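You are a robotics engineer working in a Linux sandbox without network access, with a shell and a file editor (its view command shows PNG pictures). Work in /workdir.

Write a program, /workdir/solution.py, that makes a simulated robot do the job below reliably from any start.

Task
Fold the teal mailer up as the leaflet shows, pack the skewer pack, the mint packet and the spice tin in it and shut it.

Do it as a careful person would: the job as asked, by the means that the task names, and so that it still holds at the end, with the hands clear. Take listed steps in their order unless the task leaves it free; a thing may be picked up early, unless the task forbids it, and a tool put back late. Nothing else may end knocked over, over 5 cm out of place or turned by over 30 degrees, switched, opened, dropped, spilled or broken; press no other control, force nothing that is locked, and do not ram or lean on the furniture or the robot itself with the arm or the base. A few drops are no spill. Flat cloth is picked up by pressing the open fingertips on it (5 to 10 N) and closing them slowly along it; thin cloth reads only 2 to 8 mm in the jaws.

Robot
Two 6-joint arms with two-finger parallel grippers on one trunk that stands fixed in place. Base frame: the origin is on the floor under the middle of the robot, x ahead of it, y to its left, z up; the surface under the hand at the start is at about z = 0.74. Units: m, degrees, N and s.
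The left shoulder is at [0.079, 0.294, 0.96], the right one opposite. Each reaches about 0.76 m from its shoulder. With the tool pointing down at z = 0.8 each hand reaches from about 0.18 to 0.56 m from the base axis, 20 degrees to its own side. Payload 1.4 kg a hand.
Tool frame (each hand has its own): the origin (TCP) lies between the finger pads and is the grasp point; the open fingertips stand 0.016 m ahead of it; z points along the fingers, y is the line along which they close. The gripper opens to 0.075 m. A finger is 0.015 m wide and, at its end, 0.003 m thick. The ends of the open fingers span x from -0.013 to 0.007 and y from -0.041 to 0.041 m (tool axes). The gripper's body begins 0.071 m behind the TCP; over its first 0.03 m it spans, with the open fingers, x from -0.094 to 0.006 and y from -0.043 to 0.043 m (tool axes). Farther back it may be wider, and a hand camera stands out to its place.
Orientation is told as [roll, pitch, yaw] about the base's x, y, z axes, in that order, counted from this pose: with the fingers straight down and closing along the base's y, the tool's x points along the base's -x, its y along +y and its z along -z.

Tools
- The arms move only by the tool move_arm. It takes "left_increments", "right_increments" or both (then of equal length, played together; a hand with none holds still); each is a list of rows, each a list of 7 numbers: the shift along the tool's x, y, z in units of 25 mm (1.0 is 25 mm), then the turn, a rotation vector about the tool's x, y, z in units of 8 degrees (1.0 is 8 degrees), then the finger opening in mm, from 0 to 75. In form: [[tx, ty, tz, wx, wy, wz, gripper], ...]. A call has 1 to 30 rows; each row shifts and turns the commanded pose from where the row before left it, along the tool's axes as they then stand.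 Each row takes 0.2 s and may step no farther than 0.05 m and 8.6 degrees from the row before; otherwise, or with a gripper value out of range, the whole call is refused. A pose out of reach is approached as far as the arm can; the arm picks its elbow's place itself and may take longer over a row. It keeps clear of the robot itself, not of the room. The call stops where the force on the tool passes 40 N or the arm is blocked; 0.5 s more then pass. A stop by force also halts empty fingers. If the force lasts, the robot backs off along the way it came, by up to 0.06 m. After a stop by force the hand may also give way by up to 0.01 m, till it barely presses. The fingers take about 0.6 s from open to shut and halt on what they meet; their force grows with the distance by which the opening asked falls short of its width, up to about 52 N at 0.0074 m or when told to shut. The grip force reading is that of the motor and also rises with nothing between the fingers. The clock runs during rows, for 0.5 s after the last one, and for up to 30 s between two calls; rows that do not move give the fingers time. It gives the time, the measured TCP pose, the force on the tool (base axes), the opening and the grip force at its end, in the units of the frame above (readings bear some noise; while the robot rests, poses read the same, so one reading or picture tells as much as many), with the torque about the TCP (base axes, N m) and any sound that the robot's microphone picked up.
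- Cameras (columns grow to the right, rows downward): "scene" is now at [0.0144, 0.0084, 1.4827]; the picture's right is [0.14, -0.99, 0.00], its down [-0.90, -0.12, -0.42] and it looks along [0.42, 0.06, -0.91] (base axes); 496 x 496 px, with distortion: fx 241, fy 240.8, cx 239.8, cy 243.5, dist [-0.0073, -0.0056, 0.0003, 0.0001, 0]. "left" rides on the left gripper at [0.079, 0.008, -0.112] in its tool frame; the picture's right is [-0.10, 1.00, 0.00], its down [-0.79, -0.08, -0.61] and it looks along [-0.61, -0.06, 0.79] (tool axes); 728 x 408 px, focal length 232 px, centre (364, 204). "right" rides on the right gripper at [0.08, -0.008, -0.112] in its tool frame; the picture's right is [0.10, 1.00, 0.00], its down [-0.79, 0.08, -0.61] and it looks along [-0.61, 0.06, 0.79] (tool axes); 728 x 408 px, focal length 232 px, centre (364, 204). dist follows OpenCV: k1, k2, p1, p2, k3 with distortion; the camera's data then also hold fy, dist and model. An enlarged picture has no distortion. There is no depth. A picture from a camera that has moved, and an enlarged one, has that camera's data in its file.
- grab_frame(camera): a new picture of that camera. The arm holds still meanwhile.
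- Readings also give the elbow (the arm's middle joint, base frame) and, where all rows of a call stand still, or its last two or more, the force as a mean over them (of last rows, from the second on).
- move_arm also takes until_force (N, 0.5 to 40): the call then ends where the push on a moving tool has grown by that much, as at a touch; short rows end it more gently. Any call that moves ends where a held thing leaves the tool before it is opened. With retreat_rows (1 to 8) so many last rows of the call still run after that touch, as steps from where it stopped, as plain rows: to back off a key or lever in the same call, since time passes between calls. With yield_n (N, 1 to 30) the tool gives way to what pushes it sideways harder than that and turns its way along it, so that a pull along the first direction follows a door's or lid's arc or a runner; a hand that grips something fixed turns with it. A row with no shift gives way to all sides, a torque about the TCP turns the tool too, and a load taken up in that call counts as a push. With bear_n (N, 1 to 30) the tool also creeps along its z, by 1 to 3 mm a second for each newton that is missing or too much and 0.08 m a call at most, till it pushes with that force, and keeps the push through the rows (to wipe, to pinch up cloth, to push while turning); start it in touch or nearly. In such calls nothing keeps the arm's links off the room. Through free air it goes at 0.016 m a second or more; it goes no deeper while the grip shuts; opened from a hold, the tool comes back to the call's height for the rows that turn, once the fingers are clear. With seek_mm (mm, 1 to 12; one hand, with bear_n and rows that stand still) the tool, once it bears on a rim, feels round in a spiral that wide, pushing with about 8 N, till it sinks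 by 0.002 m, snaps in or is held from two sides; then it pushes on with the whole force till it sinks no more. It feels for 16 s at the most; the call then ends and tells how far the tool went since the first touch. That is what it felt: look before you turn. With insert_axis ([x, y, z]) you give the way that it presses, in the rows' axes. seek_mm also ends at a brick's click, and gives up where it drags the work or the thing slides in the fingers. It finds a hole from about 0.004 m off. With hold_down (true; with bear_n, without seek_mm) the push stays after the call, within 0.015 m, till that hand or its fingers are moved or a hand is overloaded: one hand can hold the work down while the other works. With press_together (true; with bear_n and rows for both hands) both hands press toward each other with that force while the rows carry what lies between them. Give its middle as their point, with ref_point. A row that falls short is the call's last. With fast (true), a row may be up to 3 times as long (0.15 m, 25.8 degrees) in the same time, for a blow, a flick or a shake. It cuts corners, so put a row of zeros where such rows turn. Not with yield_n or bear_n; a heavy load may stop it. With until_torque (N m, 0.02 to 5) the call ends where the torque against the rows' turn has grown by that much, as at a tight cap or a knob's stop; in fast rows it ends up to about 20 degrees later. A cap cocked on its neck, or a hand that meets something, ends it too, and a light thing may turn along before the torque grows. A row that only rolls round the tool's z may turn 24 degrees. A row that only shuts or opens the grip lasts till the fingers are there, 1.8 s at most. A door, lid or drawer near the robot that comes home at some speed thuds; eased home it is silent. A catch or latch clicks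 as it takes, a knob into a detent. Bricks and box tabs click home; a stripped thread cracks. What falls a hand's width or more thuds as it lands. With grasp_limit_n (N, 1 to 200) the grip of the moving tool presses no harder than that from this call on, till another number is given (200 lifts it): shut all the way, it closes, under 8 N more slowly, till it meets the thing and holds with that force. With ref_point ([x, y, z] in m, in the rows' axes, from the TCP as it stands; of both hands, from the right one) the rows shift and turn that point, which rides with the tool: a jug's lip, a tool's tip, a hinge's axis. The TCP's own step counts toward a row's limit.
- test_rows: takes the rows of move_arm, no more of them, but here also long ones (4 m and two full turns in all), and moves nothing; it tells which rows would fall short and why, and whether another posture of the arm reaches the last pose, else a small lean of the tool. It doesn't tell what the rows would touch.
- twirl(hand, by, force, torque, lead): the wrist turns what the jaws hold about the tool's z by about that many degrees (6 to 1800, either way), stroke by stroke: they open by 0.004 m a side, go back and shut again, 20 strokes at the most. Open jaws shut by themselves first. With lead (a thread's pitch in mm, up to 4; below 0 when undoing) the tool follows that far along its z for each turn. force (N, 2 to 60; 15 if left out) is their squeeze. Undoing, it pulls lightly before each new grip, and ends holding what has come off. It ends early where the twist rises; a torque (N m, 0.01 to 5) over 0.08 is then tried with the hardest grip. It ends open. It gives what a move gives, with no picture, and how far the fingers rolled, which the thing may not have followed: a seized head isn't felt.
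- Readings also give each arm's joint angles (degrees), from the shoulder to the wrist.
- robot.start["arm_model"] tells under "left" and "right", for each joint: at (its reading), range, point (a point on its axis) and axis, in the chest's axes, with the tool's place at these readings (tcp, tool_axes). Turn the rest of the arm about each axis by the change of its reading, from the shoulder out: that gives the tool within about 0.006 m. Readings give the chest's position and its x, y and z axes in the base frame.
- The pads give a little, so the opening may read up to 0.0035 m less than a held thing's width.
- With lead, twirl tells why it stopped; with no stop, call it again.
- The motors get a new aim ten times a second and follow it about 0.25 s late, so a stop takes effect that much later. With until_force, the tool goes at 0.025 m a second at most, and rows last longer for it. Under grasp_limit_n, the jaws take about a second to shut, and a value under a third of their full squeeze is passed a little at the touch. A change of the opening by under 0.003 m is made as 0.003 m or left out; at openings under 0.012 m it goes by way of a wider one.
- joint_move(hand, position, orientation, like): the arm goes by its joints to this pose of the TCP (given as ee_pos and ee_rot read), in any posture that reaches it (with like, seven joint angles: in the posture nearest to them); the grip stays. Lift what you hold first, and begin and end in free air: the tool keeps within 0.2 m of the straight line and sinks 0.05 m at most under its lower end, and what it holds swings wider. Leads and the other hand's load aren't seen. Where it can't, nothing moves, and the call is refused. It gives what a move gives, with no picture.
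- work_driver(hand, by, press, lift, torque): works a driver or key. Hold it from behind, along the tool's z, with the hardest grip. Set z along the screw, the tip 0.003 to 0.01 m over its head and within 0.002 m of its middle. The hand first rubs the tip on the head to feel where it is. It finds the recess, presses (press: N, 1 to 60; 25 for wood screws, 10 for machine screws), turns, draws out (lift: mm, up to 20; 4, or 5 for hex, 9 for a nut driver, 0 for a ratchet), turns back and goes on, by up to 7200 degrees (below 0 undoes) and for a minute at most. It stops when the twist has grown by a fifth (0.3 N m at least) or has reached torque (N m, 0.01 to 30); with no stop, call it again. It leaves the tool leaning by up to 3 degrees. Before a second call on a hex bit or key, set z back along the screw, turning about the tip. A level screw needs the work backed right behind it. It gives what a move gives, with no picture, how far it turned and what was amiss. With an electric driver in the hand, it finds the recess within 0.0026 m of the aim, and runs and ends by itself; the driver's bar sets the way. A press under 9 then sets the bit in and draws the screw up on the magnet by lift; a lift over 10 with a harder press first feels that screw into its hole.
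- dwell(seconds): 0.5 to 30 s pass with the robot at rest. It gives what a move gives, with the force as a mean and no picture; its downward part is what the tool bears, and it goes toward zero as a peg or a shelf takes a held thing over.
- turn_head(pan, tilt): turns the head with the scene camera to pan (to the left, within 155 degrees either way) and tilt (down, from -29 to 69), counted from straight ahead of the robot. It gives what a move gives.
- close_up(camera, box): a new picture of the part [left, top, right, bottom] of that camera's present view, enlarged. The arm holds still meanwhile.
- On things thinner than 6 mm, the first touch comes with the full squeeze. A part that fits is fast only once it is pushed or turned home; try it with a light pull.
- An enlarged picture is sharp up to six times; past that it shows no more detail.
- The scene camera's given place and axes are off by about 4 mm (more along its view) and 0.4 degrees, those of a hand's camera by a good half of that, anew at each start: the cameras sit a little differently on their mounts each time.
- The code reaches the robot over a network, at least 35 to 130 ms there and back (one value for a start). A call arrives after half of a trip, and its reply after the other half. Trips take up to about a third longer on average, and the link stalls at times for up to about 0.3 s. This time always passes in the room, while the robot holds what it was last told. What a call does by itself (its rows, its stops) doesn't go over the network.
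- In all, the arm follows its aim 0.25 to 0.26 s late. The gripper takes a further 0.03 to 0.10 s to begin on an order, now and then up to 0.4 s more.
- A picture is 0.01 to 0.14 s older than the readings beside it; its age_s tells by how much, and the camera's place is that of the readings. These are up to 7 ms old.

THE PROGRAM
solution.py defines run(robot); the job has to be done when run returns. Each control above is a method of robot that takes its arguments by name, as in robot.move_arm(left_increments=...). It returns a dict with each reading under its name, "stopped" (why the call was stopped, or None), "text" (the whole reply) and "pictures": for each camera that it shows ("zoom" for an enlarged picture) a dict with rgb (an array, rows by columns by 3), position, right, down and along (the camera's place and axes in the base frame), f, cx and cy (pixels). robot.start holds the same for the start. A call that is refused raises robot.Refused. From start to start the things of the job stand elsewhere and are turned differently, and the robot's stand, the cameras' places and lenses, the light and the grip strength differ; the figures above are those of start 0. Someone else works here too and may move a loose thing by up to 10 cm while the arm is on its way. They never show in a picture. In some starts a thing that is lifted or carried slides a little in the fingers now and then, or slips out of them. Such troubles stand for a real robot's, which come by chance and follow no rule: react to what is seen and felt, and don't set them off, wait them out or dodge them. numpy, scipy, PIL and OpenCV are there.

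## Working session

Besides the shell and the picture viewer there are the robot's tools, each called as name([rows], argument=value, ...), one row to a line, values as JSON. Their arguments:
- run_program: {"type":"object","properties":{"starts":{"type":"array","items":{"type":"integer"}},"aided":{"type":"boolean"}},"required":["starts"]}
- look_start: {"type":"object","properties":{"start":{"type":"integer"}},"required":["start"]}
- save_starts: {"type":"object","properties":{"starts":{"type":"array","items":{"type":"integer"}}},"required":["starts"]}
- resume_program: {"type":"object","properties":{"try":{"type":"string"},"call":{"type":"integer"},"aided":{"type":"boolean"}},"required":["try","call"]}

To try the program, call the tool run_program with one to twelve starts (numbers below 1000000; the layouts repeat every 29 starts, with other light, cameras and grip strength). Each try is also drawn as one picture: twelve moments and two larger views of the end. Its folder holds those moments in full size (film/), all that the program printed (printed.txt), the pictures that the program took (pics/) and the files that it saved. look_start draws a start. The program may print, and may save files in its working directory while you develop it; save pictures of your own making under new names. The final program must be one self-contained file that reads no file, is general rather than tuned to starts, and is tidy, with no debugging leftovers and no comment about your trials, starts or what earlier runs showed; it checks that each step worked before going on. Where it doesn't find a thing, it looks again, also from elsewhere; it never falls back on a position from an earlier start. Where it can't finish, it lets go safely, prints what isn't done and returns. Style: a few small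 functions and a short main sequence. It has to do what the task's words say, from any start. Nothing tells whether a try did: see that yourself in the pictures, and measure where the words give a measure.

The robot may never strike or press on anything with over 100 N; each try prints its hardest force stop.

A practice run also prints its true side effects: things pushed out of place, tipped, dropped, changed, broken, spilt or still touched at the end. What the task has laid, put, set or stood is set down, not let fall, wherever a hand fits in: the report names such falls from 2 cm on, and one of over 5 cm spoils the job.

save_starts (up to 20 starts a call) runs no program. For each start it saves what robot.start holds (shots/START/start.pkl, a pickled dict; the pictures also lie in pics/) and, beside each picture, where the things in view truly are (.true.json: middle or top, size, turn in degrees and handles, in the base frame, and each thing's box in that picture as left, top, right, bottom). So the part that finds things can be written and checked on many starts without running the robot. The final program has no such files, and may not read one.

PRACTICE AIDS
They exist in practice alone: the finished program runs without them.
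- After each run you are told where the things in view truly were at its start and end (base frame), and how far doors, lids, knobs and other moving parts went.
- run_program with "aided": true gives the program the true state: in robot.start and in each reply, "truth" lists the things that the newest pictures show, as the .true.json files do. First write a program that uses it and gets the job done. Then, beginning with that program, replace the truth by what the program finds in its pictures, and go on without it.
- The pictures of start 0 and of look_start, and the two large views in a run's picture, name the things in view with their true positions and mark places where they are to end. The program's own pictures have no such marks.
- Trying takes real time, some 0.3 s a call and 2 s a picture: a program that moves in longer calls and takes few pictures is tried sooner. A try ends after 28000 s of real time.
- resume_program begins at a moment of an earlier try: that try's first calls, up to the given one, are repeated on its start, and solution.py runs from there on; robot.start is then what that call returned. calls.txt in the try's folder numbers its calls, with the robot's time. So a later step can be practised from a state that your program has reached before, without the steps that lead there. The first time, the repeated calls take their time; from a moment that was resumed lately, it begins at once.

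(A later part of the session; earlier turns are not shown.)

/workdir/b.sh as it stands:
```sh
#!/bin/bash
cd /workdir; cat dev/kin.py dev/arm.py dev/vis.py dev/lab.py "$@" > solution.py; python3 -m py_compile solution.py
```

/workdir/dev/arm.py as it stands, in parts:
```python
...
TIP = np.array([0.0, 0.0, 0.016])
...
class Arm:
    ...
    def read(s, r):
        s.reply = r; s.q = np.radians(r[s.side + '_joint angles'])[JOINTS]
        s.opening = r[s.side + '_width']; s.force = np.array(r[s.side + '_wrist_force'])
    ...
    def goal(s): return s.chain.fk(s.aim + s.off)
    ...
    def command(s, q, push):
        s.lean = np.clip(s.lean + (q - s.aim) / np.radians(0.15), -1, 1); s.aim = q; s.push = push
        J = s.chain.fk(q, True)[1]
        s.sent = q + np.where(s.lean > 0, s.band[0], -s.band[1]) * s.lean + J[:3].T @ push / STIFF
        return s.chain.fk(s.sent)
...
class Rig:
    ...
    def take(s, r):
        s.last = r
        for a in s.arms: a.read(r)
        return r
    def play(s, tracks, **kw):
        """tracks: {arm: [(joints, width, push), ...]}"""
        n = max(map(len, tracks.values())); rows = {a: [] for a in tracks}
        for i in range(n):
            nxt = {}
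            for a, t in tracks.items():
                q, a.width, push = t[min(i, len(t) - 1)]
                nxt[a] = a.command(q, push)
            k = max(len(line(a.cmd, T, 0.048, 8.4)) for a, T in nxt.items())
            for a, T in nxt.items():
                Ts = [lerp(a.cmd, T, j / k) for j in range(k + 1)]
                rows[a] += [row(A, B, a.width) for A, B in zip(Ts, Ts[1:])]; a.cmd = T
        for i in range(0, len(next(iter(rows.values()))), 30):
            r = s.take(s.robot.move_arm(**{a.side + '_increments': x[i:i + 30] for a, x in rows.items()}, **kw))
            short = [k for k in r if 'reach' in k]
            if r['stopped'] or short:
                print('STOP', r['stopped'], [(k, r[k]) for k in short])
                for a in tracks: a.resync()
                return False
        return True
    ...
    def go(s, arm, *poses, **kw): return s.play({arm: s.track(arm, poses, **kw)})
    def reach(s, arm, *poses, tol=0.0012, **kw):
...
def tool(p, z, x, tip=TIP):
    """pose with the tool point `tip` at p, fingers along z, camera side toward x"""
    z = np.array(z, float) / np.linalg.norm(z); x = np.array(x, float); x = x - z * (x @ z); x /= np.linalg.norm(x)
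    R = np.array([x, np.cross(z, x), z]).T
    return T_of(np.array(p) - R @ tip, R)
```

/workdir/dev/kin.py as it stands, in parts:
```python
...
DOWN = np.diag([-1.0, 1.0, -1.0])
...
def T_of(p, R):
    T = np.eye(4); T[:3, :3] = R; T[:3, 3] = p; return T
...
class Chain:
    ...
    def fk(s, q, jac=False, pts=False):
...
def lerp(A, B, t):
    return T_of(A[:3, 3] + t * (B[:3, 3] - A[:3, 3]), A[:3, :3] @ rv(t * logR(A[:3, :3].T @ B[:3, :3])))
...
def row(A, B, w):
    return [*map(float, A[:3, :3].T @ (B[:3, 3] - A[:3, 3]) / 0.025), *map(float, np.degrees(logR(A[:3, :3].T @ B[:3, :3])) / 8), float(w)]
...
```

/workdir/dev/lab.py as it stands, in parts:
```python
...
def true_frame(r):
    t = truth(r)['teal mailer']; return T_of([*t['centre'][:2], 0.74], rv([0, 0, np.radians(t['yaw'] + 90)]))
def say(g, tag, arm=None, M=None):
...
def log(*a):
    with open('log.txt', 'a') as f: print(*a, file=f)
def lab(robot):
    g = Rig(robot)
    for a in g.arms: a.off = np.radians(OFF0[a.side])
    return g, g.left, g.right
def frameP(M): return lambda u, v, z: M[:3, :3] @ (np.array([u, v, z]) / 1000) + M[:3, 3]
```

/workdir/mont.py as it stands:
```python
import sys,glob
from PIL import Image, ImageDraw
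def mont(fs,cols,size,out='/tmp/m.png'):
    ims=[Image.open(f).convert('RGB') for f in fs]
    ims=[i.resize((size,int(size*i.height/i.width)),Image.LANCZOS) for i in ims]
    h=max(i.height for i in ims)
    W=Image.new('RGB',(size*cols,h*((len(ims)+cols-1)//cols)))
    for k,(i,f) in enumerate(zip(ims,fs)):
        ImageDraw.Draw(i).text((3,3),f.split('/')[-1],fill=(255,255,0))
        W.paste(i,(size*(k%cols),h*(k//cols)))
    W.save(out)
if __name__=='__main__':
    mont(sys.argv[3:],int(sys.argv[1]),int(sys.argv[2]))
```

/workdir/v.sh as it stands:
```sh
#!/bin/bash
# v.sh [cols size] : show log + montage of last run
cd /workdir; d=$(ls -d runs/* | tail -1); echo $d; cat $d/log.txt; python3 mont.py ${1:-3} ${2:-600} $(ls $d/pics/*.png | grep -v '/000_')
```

```bash
/workdir/v.sh
```

```text
runs/010_start0
[7.6] hold: [0.426, 0.013, 0.741] -90.0 t0  | tip [ 0.4 79.   6.8] err [ 0.4 -0.8  4.6] F [-0.2  3.3 16.4] w 0.0 
[11.3] down: [0.426, 0.013, 0.741] -90.0 t0  | tip [   2.7 -226.8    8.1] err [ 2.6 -1.1  2.9] F [ 1.2 -1.2  5.3] w 60.1 
[13.3] in: [0.426, 0.013, 0.741] -90.0 t0  | tip [   5.3 -218.2    7.7] err [  4.9 -15.9   2.7] F [-9.2 -5.6  3.9] w 60.3 
[15.0] up 10: [0.426, 0.013, 0.741] -90.0 t0 rO=4 rT=3 rI=2 | tip [   4.5 -217.9   26.4] err [  4.3 -15.3  -7.1] F [-1.  -0.3 -5.5] w 60.3 
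[16.6] up 20: [0.426, 0.013, 0.741] -90.0 t0 rO=8 rT=8 rI=7 | tip [   4.9 -214.    51.4] err [  4.6 -16.   -7. ] F [-0.7 -1.3 -4.1] w 60.3 
[18.0] up 30: [0.426, 0.013, 0.741] -90.0 t0 rO=12 rT=13 rI=12 | tip [   4.3 -205.8   73.3] err [  4.1 -15.6  -8.3] F [ 0.3 -1.1 -4. ] w 60.3 
[19.4] up 40: [0.426, 0.013, 0.741] -90.0 t0 rT=4 rI=-2 | tip [   2.4 -186.9   98.9] err [ 2.3 -8.4 -4.2] F [ 0.6 -0.8 -3.6] w 60.1 
[20.8] up 50: [0.426, 0.013, 0.741] -90.0 t0 rT=4 rI=-2 | tip [   4.3 -169.6  118.9] err [ 4.1 -5.1 -2.8] F [ 5.2 -1.6 -1.9] w 60.1 
[22.4] up 60: [0.426, 0.013, 0.741] -90.0 t0 rT=4 rI=-2 | tip [  -0.1 -149.1  133.2] err [-0.  -0.9 -3.8] F [ 9.3 -2.3 -1.2] w 60.1 
[24.6] away: [0.426, 0.012, 0.741] -90.0 t0 rT=4 rI=-2 | tip [   2.2 -261.1  135.5] err [ 2.1 -1.3  1.4] F [-7.8  4.7 -1. ] w 60.1 
[28.8] under: [0.433, 0.025, 0.741] -88.0 t0 rT=7 rI=1 | tip [  18.9 -238.7    6.4] err [0. 0. 0.] F [-2.2  1.8  2.1] w 0.0 
[31.7] fold 60: [0.433, 0.04, 0.742] -90.0 t0 rO=32 rT=10 rI=2 | tip [  -4.6 -141.1   42. ] err [ -4.5  -6.9 -11.2] F [ 6.5 -5.8 -5.4] w 0.0 
[33.3] released: [0.433, 0.042, 0.742] -90.0 t0 lfe=1 lbe=1 rO=20 rT=10 rI=3 | tip [  -3.  -161.4   22.4] err [-2.7 -0.3  1. ] F [-7.   3.7  3.2] w 0.0 
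[37.9] later: [0.433, 0.043, 0.742] -90.0 t0 lfe=1 lbe=1 rO=20 rT=10 rI=3 |  
[39.9] fold 90: [0.434, 0.063, 0.742] -91.0 t0 lfe=1 lbe=1 rO=43 rT=9 rI=1 | tip [  -6.6 -107.1   54.4] err [-6.4 -4.  -7.3] F [ 1.1 -4.2  2.7] w 0.0 
[42.1] released: [0.435, 0.062, 0.742] -91.0 t0 lfe=1 lbe=1 rO=18 rT=8 rI=1 | tip [  -3.3 -160.3   22.4] err [-3.   0.8  1. ] F [-6.5  3.4  3.9] w 0.0 
[46.6] later: [0.435, 0.062, 0.742] -91.0 t0 lfe=1 lbe=1 rO=18 rT=8 rI=1 |  
[49.1] fold 110: [0.444, 0.112, 0.742] -93.0 t0 lfe=1 lbe=1 rO=32 rT=8 rI=2 | tip [ -6.9 -82.7  56.7] err [-6.5 -1.  -1.6] F [ 2.  -2.6  3.9] w 0.0 
[51.7] released: [0.445, 0.11, 0.742] -93.0 t0 lfe=1 lbe=1 rO=18 rT=8 rI=1 | tip [  -2.9 -161.    22.3] err [-2.7  0.1  0.9] F [-7.1  4.   3.5] w 0.0 
[56.3] later: [0.445, 0.11, 0.742] -93.0 t0 lfe=1 lbe=1 rO=18 rT=8 rI=1 |  
[59.1] fold 130: [0.452, 0.15, 0.742] -96.0 t0 lfe=1 lbe=1 rO=23 rT=8 rI=2 | tip [ -7.1 -62.9  46.8] err [-6.7  0.2 -0.8] F [-5.2 -3.4  4.4] w 0.0 
[62.2] released: [0.453, 0.15, 0.742] -96.0 t0 lfe=1 lbe=1 rO=18 rT=8 rI=1 | tip [  -3.5 -159.5   23.2] err [-3.2  1.5  1.8] F [-7.6  3.3  4.3] w 0.0 
[66.8] later: [0.453, 0.15, 0.742] -96.0 t0 lfe=1 lbe=1 rO=18 rT=8 rI=1 |  
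[97.3] later: [0.453, 0.15, 0.742] -96.0 t0 lfe=1 lbe=1 rO=18 rT=8 rI=1 |  
```

View /tmp/m.png

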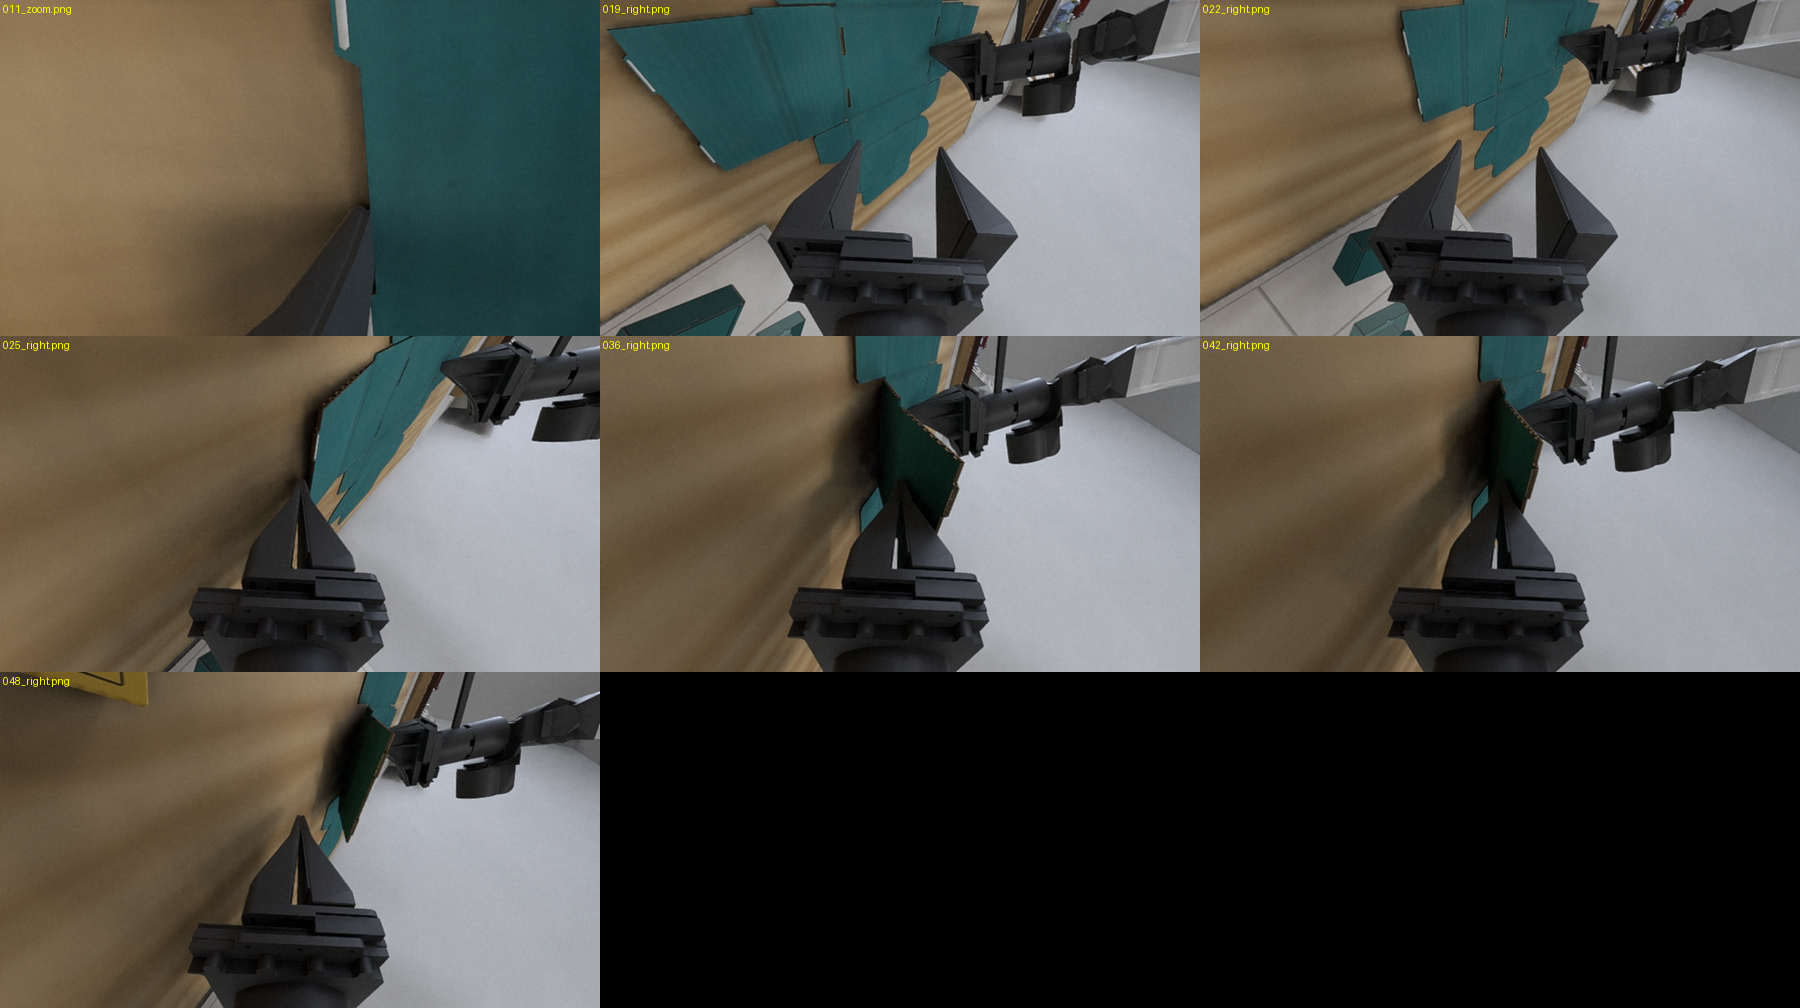

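```bash
cd /workdir; sed -i 's/for a in tracks: a.resync()/for a in (s.arms if r["stopped"] else tracks): a.resync()/' dev/arm.py
cat > dev/e5.py <<'E'
def run(robot):
    g, L, R = lab(robot)
    M = true_frame(robot.start); P = frameP(M)
    zL = [0.3, -0.4, -0.85]
    def Z(tilt): t = np.radians(tilt); return [np.sin(t), 0.1, -np.cos(t)]
    X = [0, -1, 0]
    lo = np.array([0, 0.0315, 0.016]); zR = Z(15)
    T = tool(P(-140, -40, 60), zR, X); lo[1] *= -np.sign(T[0, 1])
    g.go(R, tool(P(-140, -40, 60), zR, X, lo), width=60)
    g.go(L, tool(P(45, 70, 20), zL, [-1, 1, 0]), tool(P(45, 70, 2), zL, [-1, 1, 0]), width=0, step=0.015)
    g.go(L, L.goal(), push=[0, 0, -10]); say(g, 'hold', L, M)
    M = true_frame(g.last); P = frameP(M)
    g.reach(R, tool(P(-139, -40, 5), zR, X, lo))
    g.go(R, tool(P(-139, -40, -3), zR, X, lo), step=0.004); say(g, f'down', R, M)
    g.go(R, tool(P(-115, -40, -3), zR, X, lo), step=0.004); say(g, f'in', R, M)
    def arc(a, r, tilt, tip=lo): t = np.radians(a); return tool(P(-61.5 - r*np.cos(t), -40, r*np.sin(t)), Z(tilt), X, tip)
    for a in (20, 35, 50, 65, 80):
        g.go(R, arc(a, 55, 15 + a*0.5), step=0.006); say(g, f'up {a}', R, M)
    robot.grab_frame(camera='right')
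    g.go(R, arc(70, 100, 55), arc(30, 110, 55), step=0.015); say(g, 'away', R, M)
    g.go(R, arc(15, 100, 55, TIP), width=0)
    g.go(R, arc(20, 50, 55, TIP), step=0.015); say(g, 'under', R, M)
    robot.grab_frame(camera='right')
    for top in (70, 90, 105, 120, 135, 150):
        g.go(R, *[arc(a, 50, 55, TIP) for a in range(30, top + 1, 5)], step=0.012); say(g, f'fold {top}', R, M)
        if top in (120, 150): robot.grab_frame(camera='right')
        g.go(R, *[arc(a, 50, 55, TIP) for a in range(top, 19, -15)], step=0.02); say(g, f'released', R, M)
    g.take(robot.dwell(seconds=30)); say(g, 'later')
    robot.grab_frame(camera='right')
E
./b.sh dev/e5.py
```

```text
(no output)
```

run_program(starts=[0], aided=true)

```text
start 0: the program ran to its end; ended at 76 s after 36 calls; force stops 0; side effects: kit box is still touched; picture: runs/011_start0/film.png
truly, at the start (base frame, m): teal mailer middle [0.424, 0.016, 0.741], turned -90.0 degrees; skewer pack middle [0.3, -0.295, 0.748], turned -112.0 degrees; teal mailer inside top [0.428, 0.016, 0.743], turned -90.0 degrees; mint packet middle [0.284, 0.262, 0.748], turned -157.0 degrees; spice tin middle [0.228, 0.411, 0.748], turned -64.0 degrees; teal mailer left front ear middle [0.329, 0.144, 0.741], turned to -0.0 degrees (shut 90.0, open 0.0); teal mailer front wall middle [0.327, 0.017, 0.741], turned to 0.0 degrees (shut 90.0, open 0.0); teal mailer right front ear middle [0.327, -0.111, 0.741], turned to -0.0 degrees (shut 90.0, open 0.0); teal mailer left wall top middle [0.425, 0.194, 0.741], turned to 0.0 degrees (shut 90.0, open 0.0); teal mailer left inner wall middle [0.425, 0.232, 0.741], turned to 0.0 degrees (shut 90.0, open 0.0); teal mailer left outer wall middle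 [0.425, 0.155, 0.741], turned to 0.0 degrees (shut 90.0, open 0.0); teal mailer right outer wall middle [0.423, -0.123, 0.741], turned to 0.0 degrees (shut 90.0, open 0.0); teal mailer right wall top middle [0.423, -0.162, 0.741], turned to 0.0 degrees (shut 90.0, open 0.0); teal mailer left back ear middle [0.52, 0.143, 0.741], turned to 0.0 degrees (shut 90.0, open 0.0); teal mailer right inner wall middle [0.422, -0.2, 0.741], turned to 0.0 degrees (shut 90.0, open 0.0); teal mailer right back ear middle [0.519, -0.112, 0.741], turned to 0.0 degrees (shut 90.0, open 0.0)
truly, at the end (base frame, m): teal mailer middle [0.431, 0.012, 0.741], turned -88.0 degrees; skewer pack middle [0.3, -0.295, 0.748], turned -112.0 degrees; teal mailer inside top [0.435, 0.012, 0.743], turned -88.0 degrees; mint packet middle [0.284, 0.262, 0.748], turned -157.0 degrees; spice tin middle [0.228, 0.411, 0.748], turned -64.0 degrees; teal mailer front wall middle [0.334, 0.008, 0.742], turned to -0.0 degrees (shut 90.0, open 0.0); teal mailer left outer wall middle [0.425, 0.151, 0.742], turned to 0.0 degrees (shut 90.0, open 0.0); teal mailer left back ear middle [0.521, 0.143, 0.742], turned to 0.0 degrees (shut 90.0, open 0.0); teal mailer right front ear middle [0.34, -0.12, 0.742], turned to 0.0 degrees (shut 90.0, open 0.0); teal mailer back wall middle [0.528, 0.015, 0.741], turned to 0.0 degrees (shut 90.0, open 0.0); teal mailer left wall top middle [0.424, 0.189, 0.742], turned to -0.0 degrees (shut 90.0, open 0.0); teal mailer left inner wall middle [0.422, 0.228, 0.742], turned to -0.0 degrees (shut 90.0, open 0.0); teal mailer left front ear middle [0.33, 0.135, 0.741], turned to 0.0 degrees (shut 90.0, open 0.0); teal mailer right outer wall middle [0.436, -0.127,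 0.742], turned to 0.0 degrees (shut 90.0, open 0.0); teal mailer left lid wing middle [0.619, 0.138, 0.741], turned to 0.0 degrees (shut 90.0, open 0.0); teal mailer lid middle [0.623, 0.019, 0.742], turned to -0.0 degrees (shut 90.0, open 0.0)
truly, parts that move: teal mailer left front ear turns from 90 (shut) to 0 (open) degrees: -0 at the start, -0 to -0 on the way, 0 at the end; teal mailer front wall turns from 90 (shut) to 0 (open) degrees: 0 at the start, 0 to 0 on the way, -0 at the end; teal mailer right front ear turns from 90 (shut) to 0 (open) degrees: -0 at the start, -0 to -0 on the way, 0 at the end; teal mailer left wall top turns from 90 (shut) to 0 (open) degrees: 0 at the start, 0 to 0 on the way, -0 at the end; teal mailer left inner wall turns from 90 (shut) to 0 (open) degrees: 0 at the start, 0 to 0 on the way, -0 at the end; teal mailer left outer wall turns from 90 (shut) to 0 (open) degrees: 0 at the start, 0 to 0 on the way, 0 at the end; teal mailer right outer wall turns from 90 (shut) to 0 (open) degrees: 0 at the start, 0 to 0.1 on the way, 0 at the end; teal mailer right wall top turns from 90 (shut) to 0 (open) degrees: 0 at the start, 0 to 0 on the way, 0 at the end
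STOP None [('right hand out of reach, approached as far as the arm can', "row 1 (row 1: the arm would meet the robot's body; short by 0.013 m and 2.0 degrees)")]
STOP None [('right hand out of reach, approached as far as the arm can', "row 1 (row 1: the arm would meet the robot's body; short by 0.018 m and 1.0 degrees)")]
STOP None [('right hand out of reach, approached as far as the arm can', "row 1 (row 1: the arm would meet the robot's body; short by 0.016 m and 1.0 degrees)")]
STOP None [('right hand out of reach, approached as far as the arm can', "row 5 (row 5: the arm would meet the robot's body; short by 0.006 m and 0.0 degrees)")]
STOP None [('right hand out of reach, approached as far as the arm can', "row 1 (row 1: the arm would meet the robot's body; short by 0.016 m and 2.0 degrees)")]
STOP None [('right hand out of reach, approached as far as the arm can', "row 5 (row 5: the arm would meet the robot's body; short by 0.011 m and 2.0 degrees)")]
STOP None [('right hand out of reach, approached as far as the arm can', "row 1 (row 1: the arm would meet the robot's body; short by 0.015 m and 2.0 degrees)")]
STOP None [('right hand out of reach, approached as far as the arm can', "row 7 (row 7: the arm would meet the robot's body; short by 0.011 m and 2.0 degrees)")]
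STOP None [('right hand out of reach, approached as far as the arm can', "row 1 (row 1: the arm would meet the robot's body; short by 0.012 m and 2.0 degrees)")]
STOP None [('right hand out of reach, approached as far as the arm can', "row 8 (row 8: the arm would meet the robot's body; short by 0.011 m and 2.0 degrees)")]
STOP None [('right hand out of reach, approached as far as the arm can', "row 1 (row 1: the arm would meet the robot's body; short by 0.013 m and 2.0 degrees)")]
STOP None [('right hand out of reach, approached as far as the arm can', "row 10 (row 10: the arm would meet the robot's body; short by 0.011 m and 2.0 degrees)")]
STOP None [('right hand out of reach, approached as far as the arm can', "row 1 (row 1: the arm would meet the robot's body; short by 0.015 m and 1.0 degrees)")]
STOP None [('right hand out of reach, approached as far as the arm can', "row 11 (row 11: the arm would meet the robot's body; short by 0.011 m and 2.0 degrees)")]
```

```bash
/workdir/v.sh
```

```text
runs/011_start0
[9.2] hold: [0.425, 0.015, 0.741] -90.0 t0  | tip [44.7 70.4  7.7] err [-0.3  0.5  5.7] F [ 0.1  1.3 17.6] w 0.0 
[14.5] down: [0.425, 0.015, 0.741] -90.0 t0  | tip [-107.1  -35.8   11.3] err [1.3 4.  6.1] F [1.1 1.  7.2] w 60.1 
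[16.5] in: [0.425, 0.015, 0.741] -90.0 t0  | tip [-104.1  -36.3    9.1] err [-18.6   3.8   4.1] F [-9.5 -5.2  7.4] w 60.3 
[18.1] up 20: [0.43, 0.012, 0.741] -88.0 t0  | tip [-84.2 -38.8  30.5] err [ 0.6  1.1 -1.6] F [ 5.7  6.3 -2.3] w 60.1 
[19.3] up 35: [0.43, 0.012, 0.741] -88.0 t0  | tip [-79.8 -39.3  46.2] err [ 0.4  0.7 -2.2] F [ 5.   6.3 -2.3] w 60.1 
[20.5] up 50: [0.43, 0.012, 0.741] -88.0 t0  | tip [-72.9 -39.5  59.6] err [-0.1  0.5 -2.6] F [ 4.2  6.3 -2.5] w 60.1 
[21.7] up 65: [0.43, 0.012, 0.741] -88.0 t0  | tip [-63.7 -40.3  69.6] err [-0.  -0.3 -3.3] F [2.1 3.1 1.2] w 60.1 
[22.7] up 80: [0.43, 0.012, 0.741] -88.0 t0  | tip [-53.5 -40.6  77.2] err [-0.3 -0.7 -2.5] F [0.7 0.9 3.8] w 60.1 
[25.1] away: [0.43, 0.012, 0.741] -88.0 t0  | tip [-137.7  -37.4   81.2] err [1.1 2.4 0.5] F [ 0.9 -0.8  3.6] w 60.1 
[27.2] under: [0.43, 0.012, 0.741] -88.0 t0  | tip [-140.4  -42.5   73.5] err [0. 0. 0.] F [1.2 1.  4.7] w 0.0 
[28.1] fold 70: [0.43, 0.012, 0.741] -88.0 t0  | tip [-140.3  -42.2   73.6] err [0. 0. 0.] F [0.7 0.2 2.6] w 0.0 
[29.7] released: [0.43, 0.012, 0.741] -88.0 t0  | tip [-84.3 -48.5  42.3] err [0. 0. 0.] F [-0.7 -0.4  3. ] w 0.0 
[30.5] fold 90: [0.43, 0.012, 0.741] -88.0 t0  | tip [-84.6 -47.   42.5] err [0. 0. 0.] F [0.9 0.3 4.6] w 0.0 
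[32.2] released: [0.43, 0.012, 0.741] -88.0 t0  | tip [-89.3 -39.5  36.9] err [0. 0. 0.] F [1.3 1.  2. ] w 0.0 
[33.0] fold 105: [0.43, 0.012, 0.741] -88.0 t0  | tip [-89.8 -40.6  36.3] err [0. 0. 0.] F [2.  0.4 2.1] w 0.0 
[35.0] released: [0.43, 0.012, 0.741] -88.0 t0  | tip [-87.3 -50.   36.9] err [0. 0. 0.] F [2.5 0.2 0.5] w 0.0 
[35.8] fold 120: [0.43, 0.012, 0.741] -88.0 t0  | tip [-87.4 -50.5  36.9] err [0. 0. 0.] F [1.1 0.7 1.6] w 0.0 
[38.1] released: [0.43, 0.012, 0.741] -88.0 t0  | tip [-89.5 -47.9  38.5] err [0. 0. 0.] F [2.2 1.2 1.6] w 0.0 
[38.9] fold 135: [0.43, 0.012, 0.741] -88.0 t0  | tip [-89.5 -47.9  38.4] err [0. 0. 0.] F [ 2.2 -0.9  0.5] w 0.0 
[41.5] released: [0.43, 0.012, 0.741] -88.0 t0  | tip [-89.1 -47.2  40. ] err [0. 0. 0.] F [ 1.6 -0.5  2.1] w 0.0 
[42.3] fold 150: [0.43, 0.012, 0.741] -88.0 t0  | tip [-89.1 -47.4  40.1] err [0. 0. 0.] F [1.6 0.8 3. ] w 0.0 
[45.2] released: [0.43, 0.012, 0.741] -88.0 t0  | tip [-89.3 -51.6  36.1] err [0. 0. 0.] F [2.  0.9 0.6] w 0.0 
[75.8] later: [0.431, 0.012, 0.741] -88.0 t0  |  
```

View /tmp/m.png

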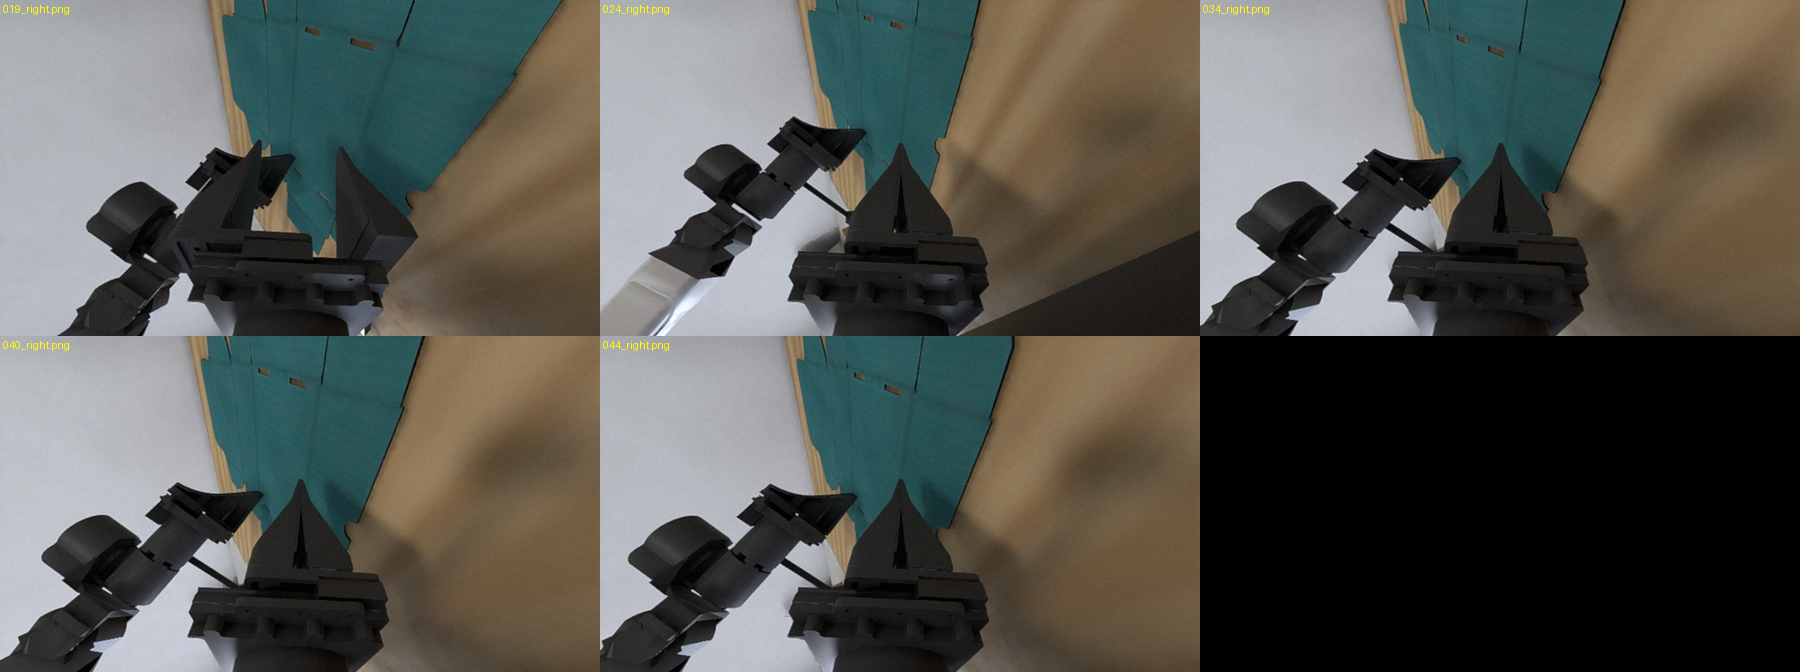

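```bash
cd /workdir; python3 - <<'E'
s=open('dev/arm.py').read()
s=s.replace("print('STOP', r['stopped'], [(k, r[k]) for k in short])","log('STOP', (r['stopped'] or '')[:70], [r[k] for k in short])")
open('dev/arm.py','w').write(s)
E
cat > dev/e6.py <<'E'
def run(robot):
    g, L, R = lab(robot); D = []; rng = np.random.default_rng(0)
    g.go(L, T_of([0.3, 0.35, 0.95], DOWN))
    for p, z in (([0.26, -0.17], [0, 0, -1]), ([0.47, -0.32], [0.4, 0.3, -0.85]), ([0.40, -0.35], [0, 0.6, -0.75])):
        T = lambda h: tool([*p, 0.74 + h], z, [-1, -0.3, 0])
        g.go(R, T(0.05), width=0); g.reach(R, T(0.006)); g.go(R, T(-0.002), step=0.004)
        for F in ([0,0,-5],[0,0,-12],[7,0,-12],[-7,0,-12],[0,7,-12],[0,-7,-12],[0,0,-18],[0,0,-3]):
            g.go(R, R.goal(), R.goal(), push=F); g.take(robot.move_arm(right_increments=[[0]*7]*3)); say(g, str(F), R)
            D.append((R.q.copy(), R.sent.copy(), g.last))
        g.go(R, T(0.06))
    pickle.dump((robot.start, D), open('log.pkl', 'wb'))
    g.go(R, T_of([0.35, -0.1, 0.85], DOWN))
    for z in (0.75, 0.8, 0.88):
      for y in (0, -0.15):
        for tilt in (0, 30, 55):
            for X in ([0, -1, 0], [-1, 0, 0]):
                t = np.radians(tilt); A = tool([0.42, y, z], [np.sin(t), 0, -np.cos(t)], X); B = A.copy(); B[0, 3] -= 0.3
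                r = robot.test_rows(right_increments=[row(R.cmd, A, 0)] + [row(lerp(A, B, i/29), lerp(A, B, (i+1)/29), 0) for i in range(29)])
                log(z, y, tilt, X, r['text'][:150].replace('\n', ' '))
E
./b.sh dev/e6.py
```

```text
(no output)
```

run_program(starts=[0])

```text
start 0: the program ran to its end; ended at 88 s after 106 calls; force stops 0; side effects: none; picture: runs/012_start0/film.png
truly, at the start (base frame, m): teal mailer middle [0.424, 0.016, 0.741], turned -90.0 degrees; skewer pack middle [0.3, -0.295, 0.748], turned -112.0 degrees; teal mailer inside top [0.428, 0.016, 0.743], turned -90.0 degrees; mint packet middle [0.284, 0.262, 0.748], turned -157.0 degrees; spice tin middle [0.228, 0.411, 0.748], turned -64.0 degrees; teal mailer left front ear middle [0.329, 0.144, 0.741], turned to -0.0 degrees (shut 90.0, open 0.0); teal mailer front wall middle [0.327, 0.017, 0.741], turned to 0.0 degrees (shut 90.0, open 0.0); teal mailer right front ear middle [0.327, -0.111, 0.741], turned to -0.0 degrees (shut 90.0, open 0.0); teal mailer left wall top middle [0.425, 0.194, 0.741], turned to 0.0 degrees (shut 90.0, open 0.0); teal mailer left inner wall middle [0.425, 0.232, 0.741], turned to 0.0 degrees (shut 90.0, open 0.0); teal mailer left outer wall middle [0.425, 0.155, 0.741], turned to 0.0 degrees (shut 90.0, open 0.0); teal mailer right outer wall middle [0.423, -0.123, 0.741], turned to 0.0 degrees (shut 90.0, open 0.0); teal mailer right wall top middle [0.423, -0.162, 0.741], turned to 0.0 degrees (shut 90.0, open 0.0); teal mailer left back ear middle [0.52, 0.143, 0.741], turned to 0.0 degrees (shut 90.0, open 0.0); teal mailer right inner wall middle [0.422, -0.2, 0.741], turned to 0.0 degrees (shut 90.0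, open 0.0); teal mailer right back ear middle [0.519, -0.112, 0.741], turned to 0.0 degrees (shut 90.0, open 0.0)
truly, at the end (base frame, m): teal mailer middle [0.424, 0.016, 0.741], turned -90.0 degrees; skewer pack middle [0.3, -0.295, 0.748], turned -112.0 degrees; teal mailer inside top [0.428, 0.016, 0.743], turned -90.0 degrees; mint packet middle [0.284, 0.262, 0.748], turned -157.0 degrees; spice tin middle [0.228, 0.411, 0.748], turned -64.0 degrees; teal mailer right front ear middle [0.327, -0.111, 0.741], turned to -0.0 degrees (shut 90.0, open 0.0); teal mailer right outer wall middle [0.423, -0.123, 0.741], turned to 0.0 degrees (shut 90.0, open 0.0); teal mailer right wall top middle [0.423, -0.162, 0.741], turned to 0.0 degrees (shut 90.0, open 0.0); teal mailer front wall middle [0.327, 0.017, 0.741], turned to 0.0 degrees (shut 90.0, open 0.0); teal mailer right inner wall middle [0.422, -0.2, 0.741], turned to 0.0 degrees (shut 90.0, open 0.0); teal mailer right back ear middle [0.519, -0.112, 0.741], turned to 0.0 degrees (shut 90.0, open 0.0); teal mailer back wall middle [0.521, 0.015, 0.741], turned to -0.0 degrees (shut 90.0, open 0.0); teal mailer left front ear middle [0.329, 0.144, 0.741], turned to -0.0 degrees (shut 90.0, open 0.0); teal mailer left inner wall middle [0.425, 0.232, 0.741], turned to 0.0 degrees (shut 90.0, open 0.0); teal mailer left outer wall middle [0.425, 0.155, 0.741], turned to 0.0 degrees (shut 90.0, open 0.0); teal mailer right lid wing middle [0.616, -0.104, 0.741], turned to 0.0 degrees (shut 90.0, open 0.0)
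truly, parts that move: teal mailer left front ear turns from 90 (shut) to 0 (open) degrees: -0 at the start, -0 to -0 on the way, -0 at the end; teal mailer front wall turns from 90 (shut) to 0 (open) degrees: 0 at the start, 0 to 0 on the way, 0 at the end; teal mailer right front ear turns from 90 (shut) to 0 (open) degrees: -0 at the start, -0 to -0 on the way, -0 at the end; teal mailer left wall top turns from 90 (shut) to 0 (open) degrees: 0 at the start, 0 to 0 on the way, 0 at the end; teal mailer left inner wall turns from 90 (shut) to 0 (open) degrees: 0 at the start, 0 to 0 on the way, 0 at the end; teal mailer left outer wall turns from 90 (shut) to 0 (open) degrees: 0 at the start, 0 to 0 on the way, 0 at the end; teal mailer right outer wall turns from 90 (shut) to 0 (open) degrees: 0 at the start, 0 to 0 on the way, 0 at the end; teal mailer right wall top turns from 90 (shut) to 0 (open) degrees: 0 at the start, 0 to 0 on the way, 0 at the end
```

```bash
cd /workdir; d=$(ls -d runs/* | tail -1); cut -c1-190 $d/log.txt | sed 's/None None tNone//' | awk 'NR<=8 || NR>24' | sed 's/right hand//; s/would fall short//' | cut -c1-150; cat > dev/an8.py <<'E'
import sys,glob; sys.path.insert(0,'dev')
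from kin import *
np.set_printoptions(precision=2,suppress=True,linewidth=200)
st,D=pickle.load(open(sorted(glob.glob('runs/*'))[-1]+'/log.pkl','rb')); ch=Chain(st,'right')
E=np.array([s-q for q,s,r in D]); TA=np.array([-ch.fk(q,True)[1].T@np.r_[r['right_mean force'],r['right_wrist_torque']] for q,s,r in D])
for j in range(6):
    c=np.polyfit(E[:,j],TA[:,j],1); print(j,c,np.std(np.polyval(c,E[:,j])-TA[:,j]).round(3),TA[:,j].std().round(3))
E
python3 dev/an8.py
```

```text
[11.6] [0, 0, -5]:   | tip [ 260.5 -170.2  739.1] err [ 0.5 -0.2  1.1] F [-2.3  0.  10.8] w 0.0 
[13.8] [0, 0, -12]:   | tip [ 260.7 -170.5  739.1] err [ 0.7 -0.4  1.1] F [-0.6  1.4 17.7] w 0.0 
[16.2] [7, 0, -12]:   | tip [ 262.6 -170.1  738.8] err [ 2.5 -0.1  0.8] F [-5.9 -0.1 17.8] w 0.0 
[18.8] [-7, 0, -12]:   | tip [ 254.5 -171.7  738.9] err [-5.2 -1.6  0.9] F [ 8.1  3.1 17.7] w 0.0 
[21.4] [0, 7, -12]:   | tip [ 259.7 -167.2  739.1] err [-0.2  2.7  1.1] F [ 0.1 -3.6 16.9] w 0.0 
[24.0] [0, -7, -12]:   | tip [ 258.5 -174.   738.4] err [-1.4 -3.8  0.4] F [ 0.8  8.9 17.3] w 0.0 
[26.4] [0, 0, -18]:   | tip [ 260.8 -170.4  738.8] err [ 0.8 -0.4  0.8] F [-0.2  0.4 23.6] w 0.0 
[28.6] [0, 0, -3]:   | tip [ 260.9 -170.   739.5] err [0.9 0.  1.5] F [-0.4  1.4  8.7] w 0.0 
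0.75 0 0 [0, -1, 0]  : row 22, 23, 24, 25, 26, 27, 28, 29, 30 (row 22: the arm would meet the robot's body; short by 0.005 m and 0.0 degrees; no
0.75 0 0 [-1, 0, 0]  : row 26, 27, 28, 29, 30 (row 26: the arm would meet the robot's body; short by 0.009 m and 0.0 degrees; no clear posture r
0.75 0 30 [0, -1, 0]  : row 17, 18, 19, 20, 21, 22, 23, 24, 25, 26, 27, 28, 29, 30 (row 17: the arm would meet the robot's body; short by 0.005 m
0.75 0 30 [-1, 0, 0]  : row 11, 12, 13, 14, 15, 16, 17, 18, 19, 20, 21, 22, 23, 24, 25, 26, 27, 28, 29, 30 (row 11: the arm would meet the robot'
0.75 0 55 [0, -1, 0]  : row 9, 10, 11, 12, 13, 14, 15, 16, 17, 18, 19, 20, 21, 22, 23, 24, 25, 26, 27, 28, 29, 30 (row 9: the arm would meet the 
0.75 0 55 [-1, 0, 0]  : row 12, 13, 14, 15, 16, 17, 18, 19, 20, 21, 22, 23, 24, 25, 26, 27, 28, 29, 30 (row 12: the arm would meet the robot's bo
0.75 -0.15 0 [0, -1, 0]  : row 22, 23, 24, 25, 26, 27, 28, 29, 30 (row 22: the arm would meet the robot's body; short by 0.004 m and 0.0 degrees; no
0.75 -0.15 0 [-1, 0, 0]  : row 26, 27, 28, 29, 30 (row 26: the arm would meet the robot's body; short by 0.009 m and 0.0 degrees; no clear posture r
0.75 -0.15 30 [0, -1, 0]  : row 17, 18, 19, 20, 21, 22, 23, 24, 25, 26, 27, 28, 29, 30 (row 17: the arm would meet the robot's body; short by 0.005 m
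0.75 -0.15 30 [-1, 0, 0]  : row 11, 12, 13, 14, 15, 16, 17, 18, 19, 20, 21, 22, 23, 24, 25, 26, 27, 28, 29, 30 (row 11: the arm would meet the robot'
0.75 -0.15 55 [0, -1, 0]  : row 9, 10, 11, 12, 13, 14, 15, 16, 17, 18, 19, 20, 21, 22, 23, 24, 25, 26, 27, 28, 29, 30 (row 9: the arm would meet the 
0.75 -0.15 55 [-1, 0, 0]  : row 12, 13, 14, 15, 16, 17, 18, 19, 20, 21, 22, 23, 24, 25, 26, 27, 28, 29, 30 (row 12: the arm would meet the robot's bo
0.8 0 0 [0, -1, 0]  : row 25, 26, 27, 28, 29, 30 (row 25: the arm would meet the robot's body; short by 0.012 m and 0.0 degrees; no clear postu
0.8 0 0 [-1, 0, 0]  : row 26, 27, 28, 29, 30 (row 26: the arm would meet the robot's body; short by 0.009 m and 0.0 degrees; no clear posture r
0.8 0 30 [0, -1, 0]  : row 18, 19, 20, 21, 22, 23, 24, 25, 26, 27, 28, 29, 30 (row 18: the arm would meet the robot's body; short by 0.004 m and
0.8 0 30 [-1, 0, 0]  : row 22, 23, 24, 25, 26, 27, 28, 29, 30 (row 22: the arm would meet the robot's body; short by 0.004 m and 0.0 degrees; no
0.8 0 55 [0, -1, 0]  : row 14, 15, 16, 17, 18, 19, 20, 21, 22, 23, 24, 25, 26, 27, 28, 29, 30 (row 14: the arm would meet the robot's body; shor
0.8 0 55 [-1, 0, 0]  : row 10, 11, 12, 13, 14, 15, 16, 17, 18, 19, 20, 21, 22, 23, 24, 25, 26, 27, 28, 29, 30 (row 10: the arm would meet the ro
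0.8 -0.15 0 [0, -1, 0]  : row 25, 26, 27, 28, 29, 30 (row 25: the arm would meet the robot's body; short by 0.012 m and 0.0 degrees; no clear postu
0.8 -0.15 0 [-1, 0, 0]  : row 26, 27, 28, 29, 30 (row 26: the arm would meet the robot's body; short by 0.009 m and 0.0 degrees; no clear posture r
0.8 -0.15 30 [0, -1, 0]  : row 18, 19, 20, 21, 22, 23, 24, 25, 26, 27, 28, 29, 30 (row 18: the arm would meet the robot's body; short by 0.004 m and
0.8 -0.15 30 [-1, 0, 0]  : row 22, 23, 24, 25, 26, 27, 28, 29, 30 (row 22: the arm would meet the robot's body; short by 0.004 m and 0.0 degrees; no
0.8 -0.15 55 [0, -1, 0]  : row 14, 15, 16, 17, 18, 19, 20, 21, 22, 23, 24, 25, 26, 27, 28, 29, 30 (row 14: the arm would meet the robot's body; shor
0.8 -0.15 55 [-1, 0, 0]  : row 10, 11, 12, 13, 14, 15, 16, 17, 18, 19, 20, 21, 22, 23, 24, 25, 26, 27, 28, 29, 30 (row 10: the arm would meet the ro
0.88 0 0 [0, -1, 0] every row is in reach
0.88 0 0 [-1, 0, 0] every row is in reach
0.88 0 30 [0, -1, 0] every row is in reach
0.88 0 30 [-1, 0, 0]  : row 28, 29, 30 (row 28: the arm would meet the robot's body; short by 0.004 m and 0.0 degrees; no clear posture reaches t
0.88 0 55 [0, -1, 0]  : row 27, 28, 29, 30 (row 27: the arm would meet the robot's body; short by 0.011 m and 0.0 degrees; no clear posture reach
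0.88 0 55 [-1, 0, 0]  : row 27, 28, 29, 30 (row 27: the arm would meet the robot's body; short by 0.008 m and 0.0 degrees; no clear posture reach
0.88 -0.15 0 [0, -1, 0] every row is in reach
0.88 -0.15 0 [-1, 0, 0] every row is in reach
0.88 -0.15 30 [0, -1, 0]  : row 27, 28, 29, 30 (row 27: the arm would meet the robot's body; short by 0.012 m and 0.0 degrees; no clear posture reach
0.88 -0.15 30 [-1, 0, 0] every row is in reach
0.88 -0.15 55 [0, -1, 0]  : row 22, 23, 24, 25, 26, 27, 28, 29, 30 (row 22: the arm would meet the robot's body; short by 0.008 m and 0.0 degrees; no
0.88 -0.15 55 [-1, 0, 0]  : row 29, 30 (row 29: joint 6 at its end (1 is at the shoulder); short by 0.008 m and 0.0 degrees; no clear posture reaches
0 [80.54  0.09] 0.201 1.047
1 [73.05  0.05] 0.444 1.647
2 [80.95 -0.24] 0.567 1.604
3 [10.54 -0.09] 0.402 1.158
4 [10.15  0.14] 0.109 0.605
5 [10.62 -0.02] 0.056 0.277
```

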